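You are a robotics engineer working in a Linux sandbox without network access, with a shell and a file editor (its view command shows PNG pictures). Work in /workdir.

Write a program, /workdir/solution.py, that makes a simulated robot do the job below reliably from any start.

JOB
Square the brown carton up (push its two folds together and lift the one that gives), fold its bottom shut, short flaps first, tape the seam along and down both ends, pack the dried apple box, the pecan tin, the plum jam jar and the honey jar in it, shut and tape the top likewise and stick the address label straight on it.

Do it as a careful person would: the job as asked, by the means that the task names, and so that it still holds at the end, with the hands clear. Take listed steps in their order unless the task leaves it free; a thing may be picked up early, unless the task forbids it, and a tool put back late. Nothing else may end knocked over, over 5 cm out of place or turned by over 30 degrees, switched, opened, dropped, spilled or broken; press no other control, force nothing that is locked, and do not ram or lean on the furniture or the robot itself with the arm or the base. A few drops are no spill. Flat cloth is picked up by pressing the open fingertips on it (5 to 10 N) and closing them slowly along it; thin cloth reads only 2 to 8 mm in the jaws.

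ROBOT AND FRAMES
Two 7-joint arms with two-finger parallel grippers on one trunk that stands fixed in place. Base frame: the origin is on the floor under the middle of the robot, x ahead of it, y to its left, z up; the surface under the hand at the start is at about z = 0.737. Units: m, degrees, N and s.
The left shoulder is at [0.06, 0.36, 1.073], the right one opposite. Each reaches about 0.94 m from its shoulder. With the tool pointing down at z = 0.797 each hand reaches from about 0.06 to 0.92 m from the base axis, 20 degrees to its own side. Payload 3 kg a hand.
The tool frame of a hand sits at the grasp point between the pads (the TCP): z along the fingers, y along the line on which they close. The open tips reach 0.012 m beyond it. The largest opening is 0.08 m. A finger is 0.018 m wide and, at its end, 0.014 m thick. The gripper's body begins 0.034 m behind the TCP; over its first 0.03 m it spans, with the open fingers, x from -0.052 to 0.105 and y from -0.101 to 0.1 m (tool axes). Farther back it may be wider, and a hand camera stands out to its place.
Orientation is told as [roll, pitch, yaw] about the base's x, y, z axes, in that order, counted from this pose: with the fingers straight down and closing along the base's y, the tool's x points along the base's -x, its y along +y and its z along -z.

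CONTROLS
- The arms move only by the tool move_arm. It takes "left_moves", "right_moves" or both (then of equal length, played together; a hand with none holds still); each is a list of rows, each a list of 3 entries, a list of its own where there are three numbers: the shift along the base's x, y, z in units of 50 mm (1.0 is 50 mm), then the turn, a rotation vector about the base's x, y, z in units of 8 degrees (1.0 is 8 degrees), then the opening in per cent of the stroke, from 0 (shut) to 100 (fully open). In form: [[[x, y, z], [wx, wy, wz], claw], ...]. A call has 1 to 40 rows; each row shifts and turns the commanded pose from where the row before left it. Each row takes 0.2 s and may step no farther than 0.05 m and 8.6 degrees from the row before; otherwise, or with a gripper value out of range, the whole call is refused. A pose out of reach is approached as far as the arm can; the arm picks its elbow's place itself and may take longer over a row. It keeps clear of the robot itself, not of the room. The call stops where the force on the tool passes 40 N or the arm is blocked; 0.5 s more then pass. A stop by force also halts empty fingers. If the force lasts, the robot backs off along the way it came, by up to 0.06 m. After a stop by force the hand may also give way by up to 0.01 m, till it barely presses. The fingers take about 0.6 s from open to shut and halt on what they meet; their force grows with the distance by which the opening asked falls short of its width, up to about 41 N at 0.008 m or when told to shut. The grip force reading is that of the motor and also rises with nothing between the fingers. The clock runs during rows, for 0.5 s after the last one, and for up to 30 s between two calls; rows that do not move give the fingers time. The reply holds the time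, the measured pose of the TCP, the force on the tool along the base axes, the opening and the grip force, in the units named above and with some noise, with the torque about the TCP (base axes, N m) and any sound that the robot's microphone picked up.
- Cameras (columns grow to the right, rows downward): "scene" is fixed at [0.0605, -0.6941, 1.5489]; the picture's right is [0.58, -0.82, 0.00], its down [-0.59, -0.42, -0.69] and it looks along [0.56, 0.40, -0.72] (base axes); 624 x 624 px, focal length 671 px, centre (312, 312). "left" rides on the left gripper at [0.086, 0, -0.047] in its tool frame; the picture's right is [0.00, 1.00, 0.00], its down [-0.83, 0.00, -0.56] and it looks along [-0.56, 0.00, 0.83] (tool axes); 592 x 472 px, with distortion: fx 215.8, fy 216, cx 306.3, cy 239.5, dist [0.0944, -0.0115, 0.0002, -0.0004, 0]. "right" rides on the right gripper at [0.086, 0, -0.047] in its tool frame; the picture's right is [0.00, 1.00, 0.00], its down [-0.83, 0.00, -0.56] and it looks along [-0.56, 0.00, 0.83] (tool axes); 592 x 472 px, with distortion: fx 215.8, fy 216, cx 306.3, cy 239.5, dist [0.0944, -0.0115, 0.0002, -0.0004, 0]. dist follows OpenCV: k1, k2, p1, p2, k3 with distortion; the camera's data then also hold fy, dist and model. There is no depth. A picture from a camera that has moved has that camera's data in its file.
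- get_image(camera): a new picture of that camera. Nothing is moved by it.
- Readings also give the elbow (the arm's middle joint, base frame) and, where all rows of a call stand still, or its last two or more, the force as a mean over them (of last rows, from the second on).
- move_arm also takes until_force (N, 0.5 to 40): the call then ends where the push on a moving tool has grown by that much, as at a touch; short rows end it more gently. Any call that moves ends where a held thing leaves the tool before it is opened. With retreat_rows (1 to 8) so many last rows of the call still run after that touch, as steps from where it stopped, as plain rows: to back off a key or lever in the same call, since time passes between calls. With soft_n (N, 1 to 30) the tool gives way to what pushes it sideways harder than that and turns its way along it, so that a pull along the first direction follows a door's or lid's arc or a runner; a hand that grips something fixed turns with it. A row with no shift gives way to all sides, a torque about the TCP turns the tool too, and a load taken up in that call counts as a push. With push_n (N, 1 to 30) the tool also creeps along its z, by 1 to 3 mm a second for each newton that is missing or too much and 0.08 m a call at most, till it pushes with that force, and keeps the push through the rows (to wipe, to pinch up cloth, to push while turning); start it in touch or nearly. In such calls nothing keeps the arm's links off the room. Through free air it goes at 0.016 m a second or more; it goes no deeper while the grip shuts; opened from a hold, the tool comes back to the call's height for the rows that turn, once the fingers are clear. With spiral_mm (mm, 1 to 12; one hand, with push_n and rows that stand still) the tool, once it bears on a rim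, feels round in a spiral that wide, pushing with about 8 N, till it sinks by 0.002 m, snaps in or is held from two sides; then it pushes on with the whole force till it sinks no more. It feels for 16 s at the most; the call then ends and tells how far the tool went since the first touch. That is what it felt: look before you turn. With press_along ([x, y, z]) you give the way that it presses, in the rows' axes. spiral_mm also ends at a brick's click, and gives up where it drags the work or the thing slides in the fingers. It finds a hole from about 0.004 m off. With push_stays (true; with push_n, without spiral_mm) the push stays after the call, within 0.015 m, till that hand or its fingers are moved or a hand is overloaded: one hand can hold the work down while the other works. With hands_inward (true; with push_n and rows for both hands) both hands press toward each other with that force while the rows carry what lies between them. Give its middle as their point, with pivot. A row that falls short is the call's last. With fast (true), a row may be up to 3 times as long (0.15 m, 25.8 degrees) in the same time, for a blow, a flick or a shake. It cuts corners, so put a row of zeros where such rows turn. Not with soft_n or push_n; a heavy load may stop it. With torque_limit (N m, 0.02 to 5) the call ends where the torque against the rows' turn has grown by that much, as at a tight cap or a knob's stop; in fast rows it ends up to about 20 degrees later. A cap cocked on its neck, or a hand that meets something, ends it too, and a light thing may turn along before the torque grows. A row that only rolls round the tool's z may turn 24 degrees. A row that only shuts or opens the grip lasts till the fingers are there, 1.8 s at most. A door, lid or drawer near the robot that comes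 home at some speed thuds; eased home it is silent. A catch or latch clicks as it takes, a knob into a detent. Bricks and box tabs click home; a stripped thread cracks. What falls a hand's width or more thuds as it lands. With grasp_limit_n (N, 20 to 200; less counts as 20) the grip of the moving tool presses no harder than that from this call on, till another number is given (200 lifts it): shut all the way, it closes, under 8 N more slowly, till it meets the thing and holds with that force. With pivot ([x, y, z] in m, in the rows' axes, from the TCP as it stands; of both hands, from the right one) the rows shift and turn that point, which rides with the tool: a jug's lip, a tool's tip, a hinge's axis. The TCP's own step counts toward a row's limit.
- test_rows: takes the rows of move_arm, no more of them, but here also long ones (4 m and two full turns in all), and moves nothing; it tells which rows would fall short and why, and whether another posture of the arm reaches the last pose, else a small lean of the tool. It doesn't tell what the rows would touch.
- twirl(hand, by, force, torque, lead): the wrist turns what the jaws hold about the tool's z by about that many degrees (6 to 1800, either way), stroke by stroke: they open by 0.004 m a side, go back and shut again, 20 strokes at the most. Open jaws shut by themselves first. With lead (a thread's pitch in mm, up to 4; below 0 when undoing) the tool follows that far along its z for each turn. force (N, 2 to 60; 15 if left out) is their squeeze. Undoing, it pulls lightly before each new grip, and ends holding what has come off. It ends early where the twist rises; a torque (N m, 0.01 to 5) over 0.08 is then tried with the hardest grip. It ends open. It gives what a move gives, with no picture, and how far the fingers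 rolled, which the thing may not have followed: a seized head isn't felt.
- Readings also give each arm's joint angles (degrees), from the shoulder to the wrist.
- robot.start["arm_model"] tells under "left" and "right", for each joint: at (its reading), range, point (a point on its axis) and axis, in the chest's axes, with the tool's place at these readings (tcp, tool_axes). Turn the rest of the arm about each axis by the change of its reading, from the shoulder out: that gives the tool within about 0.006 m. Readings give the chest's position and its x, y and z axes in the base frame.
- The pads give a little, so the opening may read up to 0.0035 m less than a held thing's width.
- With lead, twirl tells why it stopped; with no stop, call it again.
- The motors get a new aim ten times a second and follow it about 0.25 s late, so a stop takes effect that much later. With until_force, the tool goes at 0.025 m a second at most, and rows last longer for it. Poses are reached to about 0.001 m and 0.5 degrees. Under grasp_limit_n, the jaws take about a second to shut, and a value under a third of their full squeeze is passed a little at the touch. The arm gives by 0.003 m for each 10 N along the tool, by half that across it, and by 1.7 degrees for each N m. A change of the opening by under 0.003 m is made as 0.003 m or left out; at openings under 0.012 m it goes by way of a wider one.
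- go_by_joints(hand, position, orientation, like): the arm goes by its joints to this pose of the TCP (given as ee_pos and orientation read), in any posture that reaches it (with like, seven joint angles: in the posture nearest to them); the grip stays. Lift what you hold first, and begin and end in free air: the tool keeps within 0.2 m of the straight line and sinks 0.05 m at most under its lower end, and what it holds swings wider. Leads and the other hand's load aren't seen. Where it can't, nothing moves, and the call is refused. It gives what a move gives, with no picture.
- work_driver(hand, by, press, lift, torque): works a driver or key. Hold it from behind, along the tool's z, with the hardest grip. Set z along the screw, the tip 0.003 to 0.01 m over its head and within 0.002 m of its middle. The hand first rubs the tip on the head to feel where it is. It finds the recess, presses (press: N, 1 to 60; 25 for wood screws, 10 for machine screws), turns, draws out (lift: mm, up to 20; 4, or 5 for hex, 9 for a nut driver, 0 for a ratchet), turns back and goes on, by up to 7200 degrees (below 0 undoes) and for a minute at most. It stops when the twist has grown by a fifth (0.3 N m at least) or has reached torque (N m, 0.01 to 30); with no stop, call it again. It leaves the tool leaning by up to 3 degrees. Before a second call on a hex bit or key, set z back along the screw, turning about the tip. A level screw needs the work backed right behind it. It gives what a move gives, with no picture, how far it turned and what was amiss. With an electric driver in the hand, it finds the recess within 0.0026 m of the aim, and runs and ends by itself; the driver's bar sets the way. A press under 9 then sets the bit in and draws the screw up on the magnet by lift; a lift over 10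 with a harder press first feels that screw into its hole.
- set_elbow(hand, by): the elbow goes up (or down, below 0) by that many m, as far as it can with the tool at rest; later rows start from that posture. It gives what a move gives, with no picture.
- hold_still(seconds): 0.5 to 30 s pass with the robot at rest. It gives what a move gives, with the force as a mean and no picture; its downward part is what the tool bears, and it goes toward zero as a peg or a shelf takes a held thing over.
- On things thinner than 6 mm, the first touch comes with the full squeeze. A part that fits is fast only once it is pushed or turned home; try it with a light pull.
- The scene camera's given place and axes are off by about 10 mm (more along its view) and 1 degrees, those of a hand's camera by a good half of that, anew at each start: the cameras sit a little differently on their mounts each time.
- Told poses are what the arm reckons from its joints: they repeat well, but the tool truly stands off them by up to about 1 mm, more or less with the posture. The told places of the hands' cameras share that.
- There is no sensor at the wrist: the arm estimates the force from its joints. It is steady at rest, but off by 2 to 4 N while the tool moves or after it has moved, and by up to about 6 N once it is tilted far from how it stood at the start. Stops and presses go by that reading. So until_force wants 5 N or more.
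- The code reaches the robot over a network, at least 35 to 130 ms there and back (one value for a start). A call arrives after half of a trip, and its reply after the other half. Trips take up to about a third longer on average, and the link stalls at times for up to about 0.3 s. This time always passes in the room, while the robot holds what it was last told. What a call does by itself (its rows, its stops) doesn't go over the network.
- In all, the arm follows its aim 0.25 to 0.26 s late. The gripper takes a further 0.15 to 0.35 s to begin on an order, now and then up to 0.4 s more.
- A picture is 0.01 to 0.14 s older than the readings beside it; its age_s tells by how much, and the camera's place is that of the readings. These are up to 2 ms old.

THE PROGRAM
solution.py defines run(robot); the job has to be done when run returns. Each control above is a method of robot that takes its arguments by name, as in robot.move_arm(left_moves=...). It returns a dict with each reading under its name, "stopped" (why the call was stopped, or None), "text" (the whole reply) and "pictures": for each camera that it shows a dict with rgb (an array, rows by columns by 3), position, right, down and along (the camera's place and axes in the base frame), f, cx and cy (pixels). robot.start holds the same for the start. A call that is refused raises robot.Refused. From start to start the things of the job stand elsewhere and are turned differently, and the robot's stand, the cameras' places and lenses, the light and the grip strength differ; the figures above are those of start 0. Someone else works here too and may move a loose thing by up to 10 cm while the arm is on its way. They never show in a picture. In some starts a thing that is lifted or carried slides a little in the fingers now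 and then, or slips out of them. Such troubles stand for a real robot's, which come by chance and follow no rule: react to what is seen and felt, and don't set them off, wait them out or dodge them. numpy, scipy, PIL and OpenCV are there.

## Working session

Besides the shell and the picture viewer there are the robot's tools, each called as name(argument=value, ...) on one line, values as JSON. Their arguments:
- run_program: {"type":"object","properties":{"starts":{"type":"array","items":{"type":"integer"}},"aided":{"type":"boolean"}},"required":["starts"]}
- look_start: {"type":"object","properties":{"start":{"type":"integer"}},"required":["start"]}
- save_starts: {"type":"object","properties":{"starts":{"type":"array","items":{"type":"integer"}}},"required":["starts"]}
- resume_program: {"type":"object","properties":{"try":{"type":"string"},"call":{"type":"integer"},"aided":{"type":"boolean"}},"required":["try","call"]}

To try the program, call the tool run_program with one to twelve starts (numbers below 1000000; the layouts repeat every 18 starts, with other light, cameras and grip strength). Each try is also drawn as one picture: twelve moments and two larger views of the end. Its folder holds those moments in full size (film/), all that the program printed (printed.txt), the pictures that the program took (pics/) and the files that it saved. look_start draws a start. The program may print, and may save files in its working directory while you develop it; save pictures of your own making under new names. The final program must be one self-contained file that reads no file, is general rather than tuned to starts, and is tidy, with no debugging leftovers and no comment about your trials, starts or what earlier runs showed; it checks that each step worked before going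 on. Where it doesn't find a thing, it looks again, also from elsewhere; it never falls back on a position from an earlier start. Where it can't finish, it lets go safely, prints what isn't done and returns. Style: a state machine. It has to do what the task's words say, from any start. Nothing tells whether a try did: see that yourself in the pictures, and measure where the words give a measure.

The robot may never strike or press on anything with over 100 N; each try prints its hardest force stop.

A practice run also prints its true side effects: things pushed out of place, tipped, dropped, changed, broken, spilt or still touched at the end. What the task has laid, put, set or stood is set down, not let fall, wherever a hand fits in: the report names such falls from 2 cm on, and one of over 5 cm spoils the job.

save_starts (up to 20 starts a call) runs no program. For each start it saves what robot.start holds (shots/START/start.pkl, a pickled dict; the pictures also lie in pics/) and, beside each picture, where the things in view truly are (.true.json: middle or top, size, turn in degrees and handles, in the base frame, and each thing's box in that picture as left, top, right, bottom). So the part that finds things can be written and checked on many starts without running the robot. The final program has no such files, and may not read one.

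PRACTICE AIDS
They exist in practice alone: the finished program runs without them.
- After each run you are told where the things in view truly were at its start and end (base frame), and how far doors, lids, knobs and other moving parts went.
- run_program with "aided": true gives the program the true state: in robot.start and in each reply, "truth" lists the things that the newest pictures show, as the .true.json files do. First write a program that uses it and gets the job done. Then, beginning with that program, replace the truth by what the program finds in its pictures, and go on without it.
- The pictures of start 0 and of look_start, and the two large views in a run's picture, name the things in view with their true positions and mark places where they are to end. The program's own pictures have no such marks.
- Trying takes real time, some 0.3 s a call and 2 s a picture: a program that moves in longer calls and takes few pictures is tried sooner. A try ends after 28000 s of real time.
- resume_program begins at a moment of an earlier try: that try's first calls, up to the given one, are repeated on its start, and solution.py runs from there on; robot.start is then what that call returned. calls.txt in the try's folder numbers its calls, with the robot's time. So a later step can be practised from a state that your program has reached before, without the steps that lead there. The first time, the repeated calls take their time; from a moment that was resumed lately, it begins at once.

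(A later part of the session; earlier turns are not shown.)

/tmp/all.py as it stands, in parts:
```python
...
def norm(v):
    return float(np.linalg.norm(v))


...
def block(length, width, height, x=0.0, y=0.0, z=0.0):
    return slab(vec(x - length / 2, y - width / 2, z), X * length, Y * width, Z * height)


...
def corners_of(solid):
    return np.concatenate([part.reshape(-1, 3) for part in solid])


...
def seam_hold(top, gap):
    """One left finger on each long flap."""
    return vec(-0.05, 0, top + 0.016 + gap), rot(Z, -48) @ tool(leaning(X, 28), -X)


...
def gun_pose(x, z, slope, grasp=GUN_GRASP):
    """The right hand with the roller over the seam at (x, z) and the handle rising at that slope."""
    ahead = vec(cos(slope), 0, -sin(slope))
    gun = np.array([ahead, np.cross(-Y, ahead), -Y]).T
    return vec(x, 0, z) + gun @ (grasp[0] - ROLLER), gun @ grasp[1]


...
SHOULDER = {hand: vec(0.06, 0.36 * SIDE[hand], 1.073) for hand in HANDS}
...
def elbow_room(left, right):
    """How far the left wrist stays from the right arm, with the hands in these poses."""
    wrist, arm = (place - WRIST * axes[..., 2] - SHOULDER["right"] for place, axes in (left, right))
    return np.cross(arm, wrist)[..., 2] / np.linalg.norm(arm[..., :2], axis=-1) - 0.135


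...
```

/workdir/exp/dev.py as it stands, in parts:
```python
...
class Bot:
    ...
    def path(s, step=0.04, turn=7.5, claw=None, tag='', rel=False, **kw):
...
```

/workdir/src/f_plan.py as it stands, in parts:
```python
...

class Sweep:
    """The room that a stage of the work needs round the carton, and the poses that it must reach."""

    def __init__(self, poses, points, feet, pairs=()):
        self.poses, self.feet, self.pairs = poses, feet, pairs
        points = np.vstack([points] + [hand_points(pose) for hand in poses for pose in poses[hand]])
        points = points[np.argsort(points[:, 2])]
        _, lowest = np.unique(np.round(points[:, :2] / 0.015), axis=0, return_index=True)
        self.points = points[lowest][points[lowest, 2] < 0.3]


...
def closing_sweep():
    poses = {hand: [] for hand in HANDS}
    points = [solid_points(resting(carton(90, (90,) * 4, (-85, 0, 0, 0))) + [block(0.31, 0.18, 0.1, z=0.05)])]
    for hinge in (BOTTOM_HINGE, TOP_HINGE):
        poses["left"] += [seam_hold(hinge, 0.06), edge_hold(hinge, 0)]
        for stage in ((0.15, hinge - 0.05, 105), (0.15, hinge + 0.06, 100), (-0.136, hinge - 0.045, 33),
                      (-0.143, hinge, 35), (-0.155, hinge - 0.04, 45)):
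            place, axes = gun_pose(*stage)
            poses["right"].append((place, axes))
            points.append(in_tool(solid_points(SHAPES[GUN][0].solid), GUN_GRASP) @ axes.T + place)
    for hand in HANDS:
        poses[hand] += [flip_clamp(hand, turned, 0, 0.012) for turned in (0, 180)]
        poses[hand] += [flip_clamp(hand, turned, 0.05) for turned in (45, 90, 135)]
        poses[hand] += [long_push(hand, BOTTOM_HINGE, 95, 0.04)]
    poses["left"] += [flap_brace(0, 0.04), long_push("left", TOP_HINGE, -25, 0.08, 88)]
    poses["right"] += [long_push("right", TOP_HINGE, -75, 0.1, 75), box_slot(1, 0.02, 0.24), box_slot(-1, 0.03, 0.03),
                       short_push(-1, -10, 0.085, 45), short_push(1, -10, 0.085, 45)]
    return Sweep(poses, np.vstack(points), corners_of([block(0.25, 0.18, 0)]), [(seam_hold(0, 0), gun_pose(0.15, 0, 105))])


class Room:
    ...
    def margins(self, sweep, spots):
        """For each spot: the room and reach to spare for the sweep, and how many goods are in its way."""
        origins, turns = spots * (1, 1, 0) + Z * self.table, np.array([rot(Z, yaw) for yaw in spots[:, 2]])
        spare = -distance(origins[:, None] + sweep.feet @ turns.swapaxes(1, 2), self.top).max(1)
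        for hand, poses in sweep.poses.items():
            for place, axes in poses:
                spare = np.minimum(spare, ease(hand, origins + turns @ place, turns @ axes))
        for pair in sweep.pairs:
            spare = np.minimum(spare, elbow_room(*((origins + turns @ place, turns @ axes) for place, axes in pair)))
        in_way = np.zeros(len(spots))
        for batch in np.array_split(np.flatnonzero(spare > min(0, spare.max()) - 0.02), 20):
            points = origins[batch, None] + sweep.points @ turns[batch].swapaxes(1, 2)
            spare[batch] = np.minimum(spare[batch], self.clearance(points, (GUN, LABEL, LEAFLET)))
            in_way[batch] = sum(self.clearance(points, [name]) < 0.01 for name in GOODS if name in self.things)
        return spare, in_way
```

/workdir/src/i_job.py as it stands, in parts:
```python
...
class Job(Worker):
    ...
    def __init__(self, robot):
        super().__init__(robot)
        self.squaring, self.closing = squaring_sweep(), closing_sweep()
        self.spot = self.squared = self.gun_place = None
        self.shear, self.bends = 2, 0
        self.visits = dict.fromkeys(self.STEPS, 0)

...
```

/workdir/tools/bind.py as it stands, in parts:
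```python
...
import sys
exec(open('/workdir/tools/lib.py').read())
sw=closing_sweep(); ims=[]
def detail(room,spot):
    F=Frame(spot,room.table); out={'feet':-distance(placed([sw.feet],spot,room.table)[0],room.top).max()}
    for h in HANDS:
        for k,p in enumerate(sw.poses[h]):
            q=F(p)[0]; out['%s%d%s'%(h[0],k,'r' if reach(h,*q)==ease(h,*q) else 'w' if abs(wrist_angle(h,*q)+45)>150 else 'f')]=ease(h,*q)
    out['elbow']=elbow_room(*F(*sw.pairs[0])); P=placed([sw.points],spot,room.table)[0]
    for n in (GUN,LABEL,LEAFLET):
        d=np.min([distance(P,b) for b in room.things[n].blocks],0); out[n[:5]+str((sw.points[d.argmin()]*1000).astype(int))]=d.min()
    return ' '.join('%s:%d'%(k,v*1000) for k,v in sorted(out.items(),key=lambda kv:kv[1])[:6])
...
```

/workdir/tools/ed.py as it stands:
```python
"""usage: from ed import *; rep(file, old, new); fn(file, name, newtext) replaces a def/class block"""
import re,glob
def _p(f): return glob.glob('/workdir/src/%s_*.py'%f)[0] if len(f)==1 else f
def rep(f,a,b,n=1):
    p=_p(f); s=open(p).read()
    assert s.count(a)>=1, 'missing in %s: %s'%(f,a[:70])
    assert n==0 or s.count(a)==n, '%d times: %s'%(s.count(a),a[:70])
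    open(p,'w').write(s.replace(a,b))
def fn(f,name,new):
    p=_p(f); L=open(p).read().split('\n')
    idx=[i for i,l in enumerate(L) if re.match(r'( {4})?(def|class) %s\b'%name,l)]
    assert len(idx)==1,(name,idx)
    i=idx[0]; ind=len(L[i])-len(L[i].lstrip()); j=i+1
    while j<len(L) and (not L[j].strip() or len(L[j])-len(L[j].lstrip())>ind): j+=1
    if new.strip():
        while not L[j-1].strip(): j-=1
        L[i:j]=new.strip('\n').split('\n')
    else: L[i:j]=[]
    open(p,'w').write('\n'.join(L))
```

View /workdir/runs/070_start1040/film/08_363s.png

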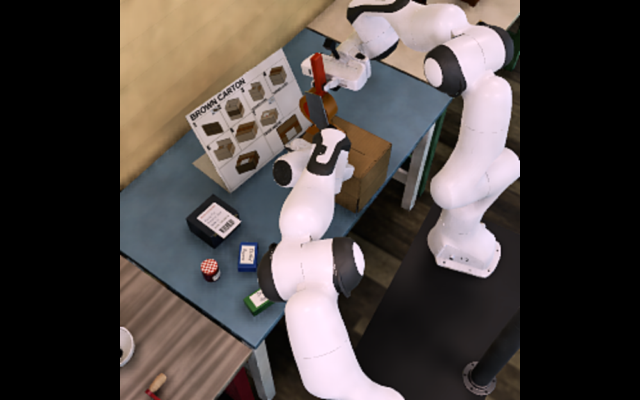

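```bash
cd /workdir && cat > /tmp/e.py <<'E'
import sys; sys.path.insert(0,'/workdir/tools')
from ed import *
rep('f','''class Sweep:''','''def handle_room(right):
    """How far the end of the held tape gun's handle stays from the right shoulder."""
    place, axes = right
    return np.linalg.norm(place + 0.101 * axes[..., 0] - SHOULDER["right"], axis=-1) - 0.104


class Sweep:''')
rep('f','''    def __init__(self, poses, points, feet, pairs=()):
        self.poses, self.feet, self.pairs = poses, feet, pairs''','''    def __init__(self, poses, points, feet, gaps=()):
        self.poses, self.feet, self.gaps = poses, feet, gaps''')
rep('f','''    return Sweep(poses, np.vstack(points), corners_of([block(0.25, 0.18, 0)]), [(seam_hold(0, 0), gun_pose(0.15, 0, 105))])
''','''    gaps = [(elbow_room, [seam_hold(0, 0), gun_pose(0.15, 0, 105)]), (handle_room, [gun_pose(-0.149, 0.155, 35)])]
    return Sweep(poses, np.vstack(points), corners_of([block(0.25, 0.18, 0)]), gaps)
''')
rep('f','''        for pair in sweep.pairs:
            spare = np.minimum(spare, elbow_room(*((origins + turns @ place, turns @ axes) for place, axes in pair)))''','''        for gap, poses in sweep.gaps:
            spare = np.minimum(spare, gap(*((origins + turns @ place, turns @ axes) for place, axes in poses)))''')
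rep('/workdir/tools/bind.py',"out['elbow']=elbow_room(*F(*sw.pairs[0]));","out.update({g.__name__:g(*F(*p)) for g,p in sw.gaps});")
E
python3 /tmp/e.py; python3 tools/bind.py 0 1 2 3 4 5 7 8 10 11 12 13 15 16 | cut -c1-130; python3 tools/bind.py 6 9 14 17
```

```text
0 [ 0.57 -0.16 10.  ] feet:11 r5r:14 leafl[ 320 -100  176]:17 tape [ -30 -375   77]:19 r3f:21 r0r:21
1 [ 0.61 -0.28 -5.  ] r5r:14 l10r:15 leafl[280  23 109]:16 r3f:18 r0r:20 r2f:25
2 [ 0.56 -0.17 10.  ] tape [ -29 -289   32]:12 r3f:13 leafl[ 320 -100  176]:13 r2f:21 feet:23 r5r:25
3 [ 0.62 -0.23 -5.  ] feet:12 tape [ 100 -189   70]:12 r5r:13 r3f:13 r0r:18 r2f:20
4 [  0.64  -0.2  -10.  ] feet:6 r18w:9 r17w:13 r5r:13 r3f:14 r0r:20
5 [ 0.57 -0.13 10.  ] r5r:12 tape [   0 -351   71]:13 r3f:17 r0r:19 addre[100 189  70]:20 feet:21
7 [ 0.55 -0.11 15.  ] addre[155  90  50]:14 r5r:15 tape [   0 -351   71]:18 r3f:19 r0r:21 l9w:23
8 [ 0.54 -0.12 15.  ] r3f:11 addre[100 218  76]:12 tape [ -30 -351   71]:13 l9w:18 r2f:20 l1w:20
10 [ 0.55 -0.2  10.  ] r3f:12 tape [  30 -289   32]:15 addre[ 35 339  83]:18 r2f:18 l9w:22 l1w:24
11 [ 0.57 -0.27  5.  ] tape [ -30 -327   64]:21 r5r:25 feet:28 r0r:30 r3f:31 l9f:33
12 [ 0.61 -0.15  0.  ] r5r:8 feet:14 r3f:15 r0r:15 r18w:19 r17w:22
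13 [ 0.58 -0.29  0.  ] feet:18 tape [   0 -303   64]:21 r3f:22 r5r:24 r2f:31 r0r:31
15 [  0.64  -0.23 -10.  ] addre[100 218  76]:9 r5r:10 r3f:15 r18w:15 feet:16 r0r:16
16 [ 0.6 -0.2  0. ] tape [  30 -327   64]:9 r3f:10 feet:12 r5r:16 r2f:20 r0r:23
6 [ 0.54 -0.21 10.  ] leafl[280  23 109]:5 tape [   0 -303   64]:6 r3f:7 r2f:15 l9w:17 l1w:19
9 [ 0.53 -0.29  5.  ] leafl[ 320 -100  176]:4 handle_room:4 tape [ -30 -327   64]:6 r3f:9 r2f:17 feet:18
14 [ 0.51 -0.29  5.  ] handle_room:-11 leafl[ 320 -100  176]:-11 r3f:-5 r2f:0 r4f:4 r8f:8
17 [ 0.55 -0.24  5.  ] addre[ 30 240  22]:0 r3f:0 leafl[ 320 -100  176]:1 tape [   0 -289   32]:5 r2f:8 r4f:13
```

```bash
cd /workdir && wc -l src/*.py && cat src/h_worker.py
```

```text
    87 src/a_base.py
    59 src/b_shapes.py
   270 src/c_vision.py
   147 src/d_things.py
   161 src/e_poses.py
   200 src/f_plan.py
   108 src/g_arms.py
   330 src/h_worker.py
   681 src/i_job.py
   110 src/z_dev.py
  2153 total

# --------------------------------------------------------------------------- looking and handling

SURE = 0.62
OPEN, SHUT = (0, 0, 0, 0), (90, 90, 90, 90)
GRIP_FORCE = {APPLES: 20, PECANS: 30}
JAR_LEAN = {JAM: 15, HONEY: 5}


def bottom_up(right, left, short, shear=90):
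    return resting(carton(shear, OPEN, (right, short, left, short)))


def claw_for(found):
    """The opening that lets the fingers down on both sides of one of the goods."""
    return (found.shape.size[1] + 0.013) / 0.0008


def upright(right, left, far, near):
    return resting(carton(90, SHUT, (right, far, left, near)))


class Worker:
    """The skills that the steps of the job share."""

    def __init__(self, robot):
        self.arms = Arms(robot)
        self.room = Room(USUAL_TABLE, None)
        self.held, self.packed, self.packing = {}, [], False
        self.reserved = np.zeros((0, 3))

    @property
    def carton(self):
        return self.room.things[CARTON]

    # ---- moving

    def body(self, hand, pose):
        """Points of the hand and of what it holds."""
        points = [hand_points(pose, self.arms.claw[hand])]
        if hand in self.held:
            _, found, grasp = self.held[hand]
            points.append(in_tool(solid_points(found.shape.solid), grasp) @ pose[1].T + pose[0])
        return np.vstack(points)

    def route(self, hand, goal):
        """A way to the goal that rises as far as it must to pass over everything."""
        for height in np.arange(0, 0.46, 0.03):
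            ends = [within_reach(hand, pose, self.room.table + height) for pose in (self.arms.pose(hand), goal)]
            path = blend(hand, *ends)
            points = np.vstack([self.body(hand, pose) for pose in path])
            if min(self.room.clearance(points, self.room.things), points[:, 2].min() - self.room.table) > 0.02:
                break
        return path + [goal]

    def travel(self, goals, claw=None):
        """Take the hands to their goals together, or else one after the other."""
        if claw is not None:
            self.arms.claw.update({hand: claw for hand in goals if hand not in self.held})
        step = 0.03 if any(hand in self.held for hand in goals) else 0.04
        self.arms.raise_elbows(goals)
        try:
            self.arms.move({hand: self.route(hand, goal) for hand, goal in goals.items()}, step)
        except FellShort:
            for hand, goal in goals.items():
                if self.arms.twisted(hand, 90):
                    self.arms.move({hand: [within_reach(hand, self.arms.pose(hand), self.room.table + 0.38)]})
                    self.arms.by_joints(hand, HOME[hand], ELBOW_UP)
                self.arms.raise_elbows(goals)
                self.arms.move({hand: self.route(hand, goal)}, step)
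        self.arms.raise_elbows(goals)

    def park(self, *hands):
        away = [hand for hand in hands if norm(self.arms.pose(hand)[0] - HOME[hand][0]) > 0.02]
        if away:
            self.travel({hand: HOME[hand] for hand in away})
        for hand in away:
            if self.arms.twisted(hand, 20):
                self.arms.by_joints(hand, HOME[hand], ELBOW_UP)

    def make_way(self, *working):
        self.park(*(hand for hand in HANDS if hand not in working))

    def approach(self, claw=None, **goals):
        """Travel to poses that are given in the carton's frame."""
        self.travel({hand: self.carton(goal)[0] for hand, goal in goals.items()}, claw)

    def reach_across(self, pose):
        """Bring the left hand near a level pose at the carton, in the posture that keeps its wrist off the table."""
        pose = within_reach("left", backed(self.carton(pose)[0], 0.1), self.room.table + 0.25)
        self.park(*HANDS)
        with contextlib.suppress(Trouble):
            self.arms.by_joints("left", pose, [40, 25, 0, 110, 120, 55, float(90 * pose[1][2, 0] - 65)])

    def go(self, left=(), right=(), **options):
        """Move through poses that are given in the carton's frame."""
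        paths = {hand: self.carton(*poses) for hand, poses in zip(HANDS, (left, right)) if poses}
        return self.arms.move(paths, **options)

    def both(self, pose_of, stages, **options):
        self.go(*([pose_of(hand, *stage) for stage in stages] for hand in HANDS), **options)

    def lift(self, hand, height, **options):
        self.arms.move({hand: [raised(self.arms.pose(hand), height)]}, **options)

    # ---- looking

    def look(self, target, away, **angles):
        """Pictures of the target, by each named hand from its (yaw, tilt)."""
        self.make_way(*angles, *self.held)
        with contextlib.suppress(FellShort):
            self.travel({hand: viewpoint(hand, target, away, *angle) for hand, angle in angles.items()}, claw=100)
        return [self.arms.view(hand) for hand in angles]

    def overview(self):
        sights = zip(HANDS, (0.08, -0.42))
        self.travel({hand: viewpoint(hand, vec(0.64, y, self.room.table), 0.48, 0, 18) for hand, y in sights}, claw=100)
        return [self.arms.view(hand) for hand in HANDS]

    def match(self, name, views, near=None, within=0.12):
        """The best match of the thing in the views, anywhere on the table or near a place."""
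        places = self.room.places(0.01)
        if near is not None:
            places = places[np.linalg.norm((places - near)[:, :2], axis=1) < within]
        for other in self.room.others(name, *GOODS[len(self.packed):]):
            for part in self.room.things[other].blocks:
                places = places[distance(places + Z * (self.room.table + 0.02), part) > -0.008]
        for view in views if self.packing else ():
            view.into(placed([block(LENGTH, WIDTH, 0, z=TOP_HINGE)], self.carton.pose, self.room.table))
        upright, *tipped = (shape.find(views, self.room.table, places) for shape in SHAPES[name])
        for found in tipped:
            found.trust *= 0.88
        return max([upright, *tipped], key=lambda found: found.trust)

    def locate(self, name, views=()):
        """Find the thing in the views, or else by looking where it was and then all over the table."""
        sights = [("left", 0.6, 0.08, -35), ("right", 0.62, -0.5, 10), ("right", 0.68, -0.2, 70),
                  ("left", 0.72, 0.05, -80), ("right", 0.5, -0.25, -60), ("left", 0.5, 0.2, 30)]
        if name not in (*GOODS, LABEL):
            sights.sort(key=lambda sight: sight[0] == "left")
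        if self.packing:
            sights.insert(0, ("right", *self.carton.pose - Z * 90))
        if name in self.room.things:
            place = self.room.things[name].origin
            hand = min(HANDS, key=lambda hand: norm(place + 0.15 * Y - SHOULDER[hand]))
            sights.insert(0, (hand, *place[:2], bearing(place - SHOULDER[hand])))
        while True:
            found = self.match(name, views) if views else None
            if found and found.trust > SURE:
                self.room.things[name] = found
                return found
            if not sights:
                raise Trouble(f"the {name} is nowhere to be seen")
            hand, x, y, yaw = sights.pop(0)
            views = self.look(vec(x, y, self.room.table), 0.38, **{hand: (yaw, 10)})

    def confirm(self, name, hand):
        """Look at the thing from where the hand is; returns whether it is still where it was taken to be."""
        before, views = self.room.things[name], [self.arms.view(hand)]
        found = self.match(name, views, before.origin)
        self.room.things[name] = found if found.trust > SURE else self.locate(name)
        return found.trust > SURE and found.shape is before.shape and norm(found.origin - before.origin) < 0.012

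    def look_at_carton(self, height, yaw=55, tilt=33):
        angles = {hand: (-SIDE[hand] * yaw, tilt) for hand in HANDS if hand not in self.held}
        return self.look(self.carton.at(0, 0, height / 2), 0.42, **angles)

    def see_carton(self, model, guesses, slack, views=None):
        """Fit the carton's pose and the angles of a model; returns the angles."""
        table, expected = self.room.table, self.carton.pose

        def fitted(pose, angles):
            return fit(views, lambda x: placed(model(*x[3:]), x, table), [*pose, *angles], [0.01, 0.01, 4, *slack],
                       "card", "table white", (16, 8, 4, 3))

        for sight in ((), (80, 38), (42, 48)):
            views = views or self.look_at_carton(corners_of(model(*guesses[0]))[:, 2].max(), *sight)
            fits = [fitted(expected, guesses[0])]
            if fits[0][1] < 0.6:
                poses = grid(span(expected[0], 0.15, 0.015), span(expected[1], 0.15, 0.015), span(expected[2], 42, 7))
                for angles in guesses:
                    probes = [(solid_points(model(*angles))[::5] * 0.95, "card", 1)]
                    fits.append(fitted(search(views, probes, poses, table)[0], angles))
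            best, edges = max(fits, key=lambda f: f[1])
            if edges > 0.45:
                self.note_carton(model(*best[3:]), best, edges)
                return best[3:]
            views = None
        raise Trouble("the carton does not look as it should")

    def note_carton(self, solid, pose, trust=1.0):
        low, high = corners_of(solid).min(0), corners_of(solid).max(0)
        shape = Shape(solid, [], [], "card", bounds=solid if self.packing else [slab(low, *np.diag(high - low))])
        self.room.things[CARTON] = Found(shape, pose, self.room.table, trust)

    # ---- picking and placing

    def fits(self, hand, pose, claw, name):
        """The room to spare for the hand in this pose, at the named thing."""
        spare = min(ease(hand, *pose), ease(hand, *backed(pose, 0.07)))
        if spare < 0:
            return spare
        points = hand_points(pose, claw)
        return min(spare, points[:len(PALM), 2].min() - self.room.table, self.room.clearance(points, self.room.others(name)))

    def grasps(self, name, found, hand, packing=False, room=0.003):
        """The grasps, in the thing's frame, that this hand has room for; the best come first."""
        top, is_round = found.shape.size[2], len(found.shape.turns) == 1
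        if name in JAR_LEAN:
            heights = [top - (0.011 if is_round else 0.02)]
            slants = [(lean, 0) for lean in ([JAR_LEAN[name]] if packing else (0, 7, 15, -15, -30, -45))]
        else:
            heights = [top - 0.008, top - 0.004]
            slants = [(0, 0.006)] if packing else [*itertools.product((0, 12, -12), span(0, 0.02, 0.01)), (-28, 0.018)]
        rated = []
        for height, turn, (lean, offset) in itertools.product(heights, range(0, 360, 10 if is_round else 180), slants):
            grasp = box_grasp(height, turn, lean, offset)
            pose, = found(grasp)
            spare = self.fits(hand, pose, claw_for(found), name)
            fuss = abs(lean) + 300 * (abs(offset) + height) + abs(wrist_angle(hand, *pose)) / 20
            if spare > room:
                rated.append((fuss / 5000 - min(spare, 0.015), grasp))
        return [grasp for _, grasp in sorted(rated, key=lambda r: r[0])]

    def take(self, name, hand, choose):
        """Pick the thing up with the grasp that choose gives for it, looking again just before."""
        for _ in range(5):
            found = self.room.things[name]
            self.travel({hand: backed(found(choose(found))[0], 0.08)}, claw=100)
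            if not self.confirm(name, hand):
                continue
            found = self.room.things[name]
            grasp, claw = choose(found), 60 if name == GUN else claw_for(found)
            pose, = found(grasp)
            self.travel({hand: backed(pose, 0.06)}, claw)
            if not self.arms.move({hand: [pose]}, 0.01, until_force=12):
                self.arms.grip(hand, 0, grasp_limit_n=GRIP_FORCE.get(name, 200))
                if abs(self.arms.opening(hand) - (0.022 if name == GUN else found.shape.size[1])) < 0.005:
                    self.held[hand] = name, self.room.things.pop(name), grasp
                    self.arms.move({hand: [backed(pose, 0.03)]}, 0.01)
                    return grasp
                self.arms.grip(hand, claw, grasp_limit_n=200)
            self.arms.move({hand: [backed(pose, 0.08)]}, 0.02)
        raise Trouble(f"the fingers do not get round the {name}")

    def release(self, hand, claw=88):
        self.arms.grip(hand, claw, grasp_limit_n=200)
        return self.held.pop(hand)

    def put(self, hand, pose):
        """Set what the hand holds down on the table at pose (x, y, yaw)."""
        name, found, grasp = self.held[hand]
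        there = Found(found.shape, pose, self.room.table, found.trust)
        goal, = there(grasp)
        self.travel({hand: backed(goal, 0.03)})
        self.arms.move({hand: [goal]}, 0.005, until_force=14)
        self.release(hand, 60 if name == GUN else 88)
        self.room.things[name] = there
        self.arms.move({hand: [backed(goal, 0.07)]})

    def free_place(self, name, found, hand, grasp, for_packing):
        """Where the thing could be set down out of the way, if asked so that the right hand can pack it."""
        room, corners = self.room, solid_points(found.shape.bounds)
        places = room.places(0.02, 0.06)
        places = places[reach(hand, places + Z * (room.table + 0.1), DOWN) > -0.05]
        poses = (places[:, None] + grid([0], [0], found.yaw + vec(0, 45, -45, 90, -90))).reshape(-1, 3)
        points = np.array([placed([corners], pose, room.table)[0] for pose in poses])
        gaps = room.clearance(points, room.others(name))
        left, right = (np.linalg.norm((poses - SHOULDER[h])[:, :2], axis=1) > 0.76 for h in HANDS)
        cost = np.linalg.norm((poses - found.pose) * (1, 1, 0.0004), axis=1) + 0.6 * left + 0.3 * right
        for gap, kept in ((0.04, 0.025), (0.02, 0.025), (0.012, 0.012)):
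            for pose in poses[np.argsort(cost)][gaps[np.argsort(cost)] > gap]:
                there = Found(found.shape, pose, room.table, found.trust)
                if (distance(self.reserved, there.blocks[0]).min(initial=1) > kept
                        and self.fits(hand, there(grasp)[0], 88, name) > kept / 3
                        and (not for_packing or self.grasps(name, there, "right", packing=True, room=0.01))):
                    return pose
        return None

    def shift_good(self, name, for_packing=False):
        """Move one of the goods to a free place; returns whether a hand could."""
        def carry(hand, room):
            def choose(found):
                for grasp in self.grasps(name, found, hand, room=room)[:3]:
                    if self.free_place(name, found, hand, grasp, for_packing) is not None:
                        return grasp
                raise Trouble(f"there is no room to move the {name}")

            try:
                choose(self.room.things[name])
            except Trouble:
                return False
            self.make_way(hand)
            room -= 0.003
            grasp = self.take(name, hand, choose)
            self.put(hand, self.free_place(name, self.held[hand][1], hand, grasp, for_packing))
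            return True

        return (any(carry(hand, 0.003) for hand in HANDS) or name not in JAR_LEAN and self.pull_out(name)
                or any(carry(hand, -0.003) for hand in HANDS))

    def pull_out(self, name):
        """Slide a box by its top to where the fingers can get round it; returns whether a hand could."""
        found, room = self.room.things[name], self.room
        holds = [(hand, box_grasp(found.shape.size[2] + TIP + 0.002, turn, lean, offset)) for hand in HANDS
                 for turn in (90, 270, 60, 120, 240, 300) for lean in (0, 12, -12) for offset in (0, 0.01, -0.01)]
        hand, hold = max(holds, key=lambda way: min(0.012, self.fits(way[0], found(way[1])[0], 30, name)))
        for far, way in itertools.product((0.05, 0.08, 0.11, 0.14), range(0, 360, 15)):
            path = [Found(found.shape, pose, room.table, 1) for pose in
                    np.linspace(found.pose, found.pose + far * heading(way), 5)[1:]]
            if (distance(path[-1].origin, room.top) < -0.06
                    and all(room.clearance(solid_points(f.blocks), room.others(name)) > 0
                            and self.fits(hand, f(hold)[0], 30, name) > 0.002 for f in path)
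                    and self.grasps(name, path[-1], hand, room=0.008)):
                self.make_way(hand)
                self.slide(hand, found, hold, path[-1].pose, 8, 30)
                room.things[name] = path[-1]
                return True
        return False

    def slide(self, hand, found, grasp, goal, force, claw):
        """Press the pads on the thing and slide it over the table to goal (x, y, yaw)."""
        self.travel({hand: raised(found(grasp)[0], 0.04)}, claw)
        self.arms.move({hand: found(grasp)}, 0.015)
        self.arms.press(hand, force)
        way = [Frame(pose, self.room.table)(grasp)[0] for pose in np.linspace(found.pose, goal, 9)[1:]]
        self.arms.aim[hand] = found(grasp)[0]
        self.arms.move({hand: way}, 0.008, touching=True, push_n=force, press_along=[0, 0, -1])
        self.lift(hand, 0.06)
```

```bash
cd /workdir && cat exp/slip.py && cat tools/ed.py && cat tools/build.sh
```

```text
SL = {'n': 0, 'max': 4, 'rng': None, 'job': None, 'p': .012, 'pin': .05, 'names': GOODS}
_init = Job.__init__
def init(self, robot):
    _init(self, robot); SL['job'] = self; SL['rng'] = np.random.default_rng(int(1e5 * abs(robot.start['left_ee_pos'][1])) + SL.get('seed', 0))
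Job.__init__ = init
_c2 = Arms.call
def call2(self, control, **k):
    j = SL['job']
    if control == 'move_arm' and SL['n'] < SL['max'] and 'until_force' not in k and 'grasp_limit_n' not in k:
        for h, (name, f, g) in j.held.items():
            rows = k.get(h + '_moves')
            if not rows or name not in SL['names'] or len(rows) < 3: continue
            p = self.pose(h)[0].copy()
            for i, r in enumerate(rows):
                p += vec(*r[0]) * .05
                over = j.packing and np.all(np.abs(j.carton.local(p)[:2]) < (.1, .06))
                if SL['rng'].random() < (SL['pin'] if over else SL['p']):
                    SL['n'] += 1; w = min(100, (self.opening(h) + .012) / .0008)
                    r = _c2(self, control, **{h + '_moves': rows[:max(0, i - 1)] + [[a, b, w] for a, b, _ in rows[max(0, i - 1):i + 3]]}, grasp_limit_n=200)
                    t = TR.get({GUN: 'red tape gun'}.get(name, name)); log('SLIP', name, _f(p, 1000), 'over' if over else '')
                    self.grip(h, 0) if 0 else None
                    return {**r, 'stopped': 'the held thing left the tool'}
    return _c2(self, control, **k)
Arms.call = call2
"""usage: from ed import *; rep(file, old, new); fn(file, name, newtext) replaces a def/class block"""
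import re,glob
def _p(f): return glob.glob('/workdir/src/%s_*.py'%f)[0] if len(f)==1 else f
def rep(f,a,b,n=1):
    p=_p(f); s=open(p).read()
    assert s.count(a)>=1, 'missing in %s: %s'%(f,a[:70])
    assert n==0 or s.count(a)==n, '%d times: %s'%(s.count(a),a[:70])
    open(p,'w').write(s.replace(a,b))
def fn(f,name,new):
    p=_p(f); L=open(p).read().split('\n')
    idx=[i for i,l in enumerate(L) if re.match(r'( {4})?(def|class) %s\b'%name,l)]
    assert len(idx)==1,(name,idx)
    i=idx[0]; ind=len(L[i])-len(L[i].lstrip()); j=i+1
    while j<len(L) and (not L[j].strip() or len(L[j])-len(L[j].lstrip())>ind): j+=1
    if new.strip():
        while not L[j-1].strip(): j-=1
        L[i:j]=new.strip('\n').split('\n')
    else: L[i:j]=[]
    open(p,'w').write('\n'.join(L))
#!/bin/bash
# build.sh final | build.sh dev [STOP=state] [MAXT=n] [from=rundir:state[:k]]
cd /workdir; cat src/[a-y]_*.py | grep -v '#DEV' > solution.py
[ "$1" = final ] && exit
cat src/[a-y]_*.py > solution.py
cat src/z_dev.py >> solution.py; shift
for a in "$@"; do case $a in
 STOP=*) echo "STOP='${a#STOP=}'" >> solution.py;;
 MAXT=*) echo $a >> solution.py;;
 +*) cat ${a#+} >> solution.py;;
 from=*) IFS=: read d s k <<< "${a#from=}"; l=$(grep " $s " runs/$d/states.txt | sed -n "${k:-1}p"); set -- $l; echo "RESUME=($1,'$2','$3')" >> solution.py; echo resume $d call $1;;
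esac; done
python3 -c "import ast;ast.parse(open('solution.py').read())"
```

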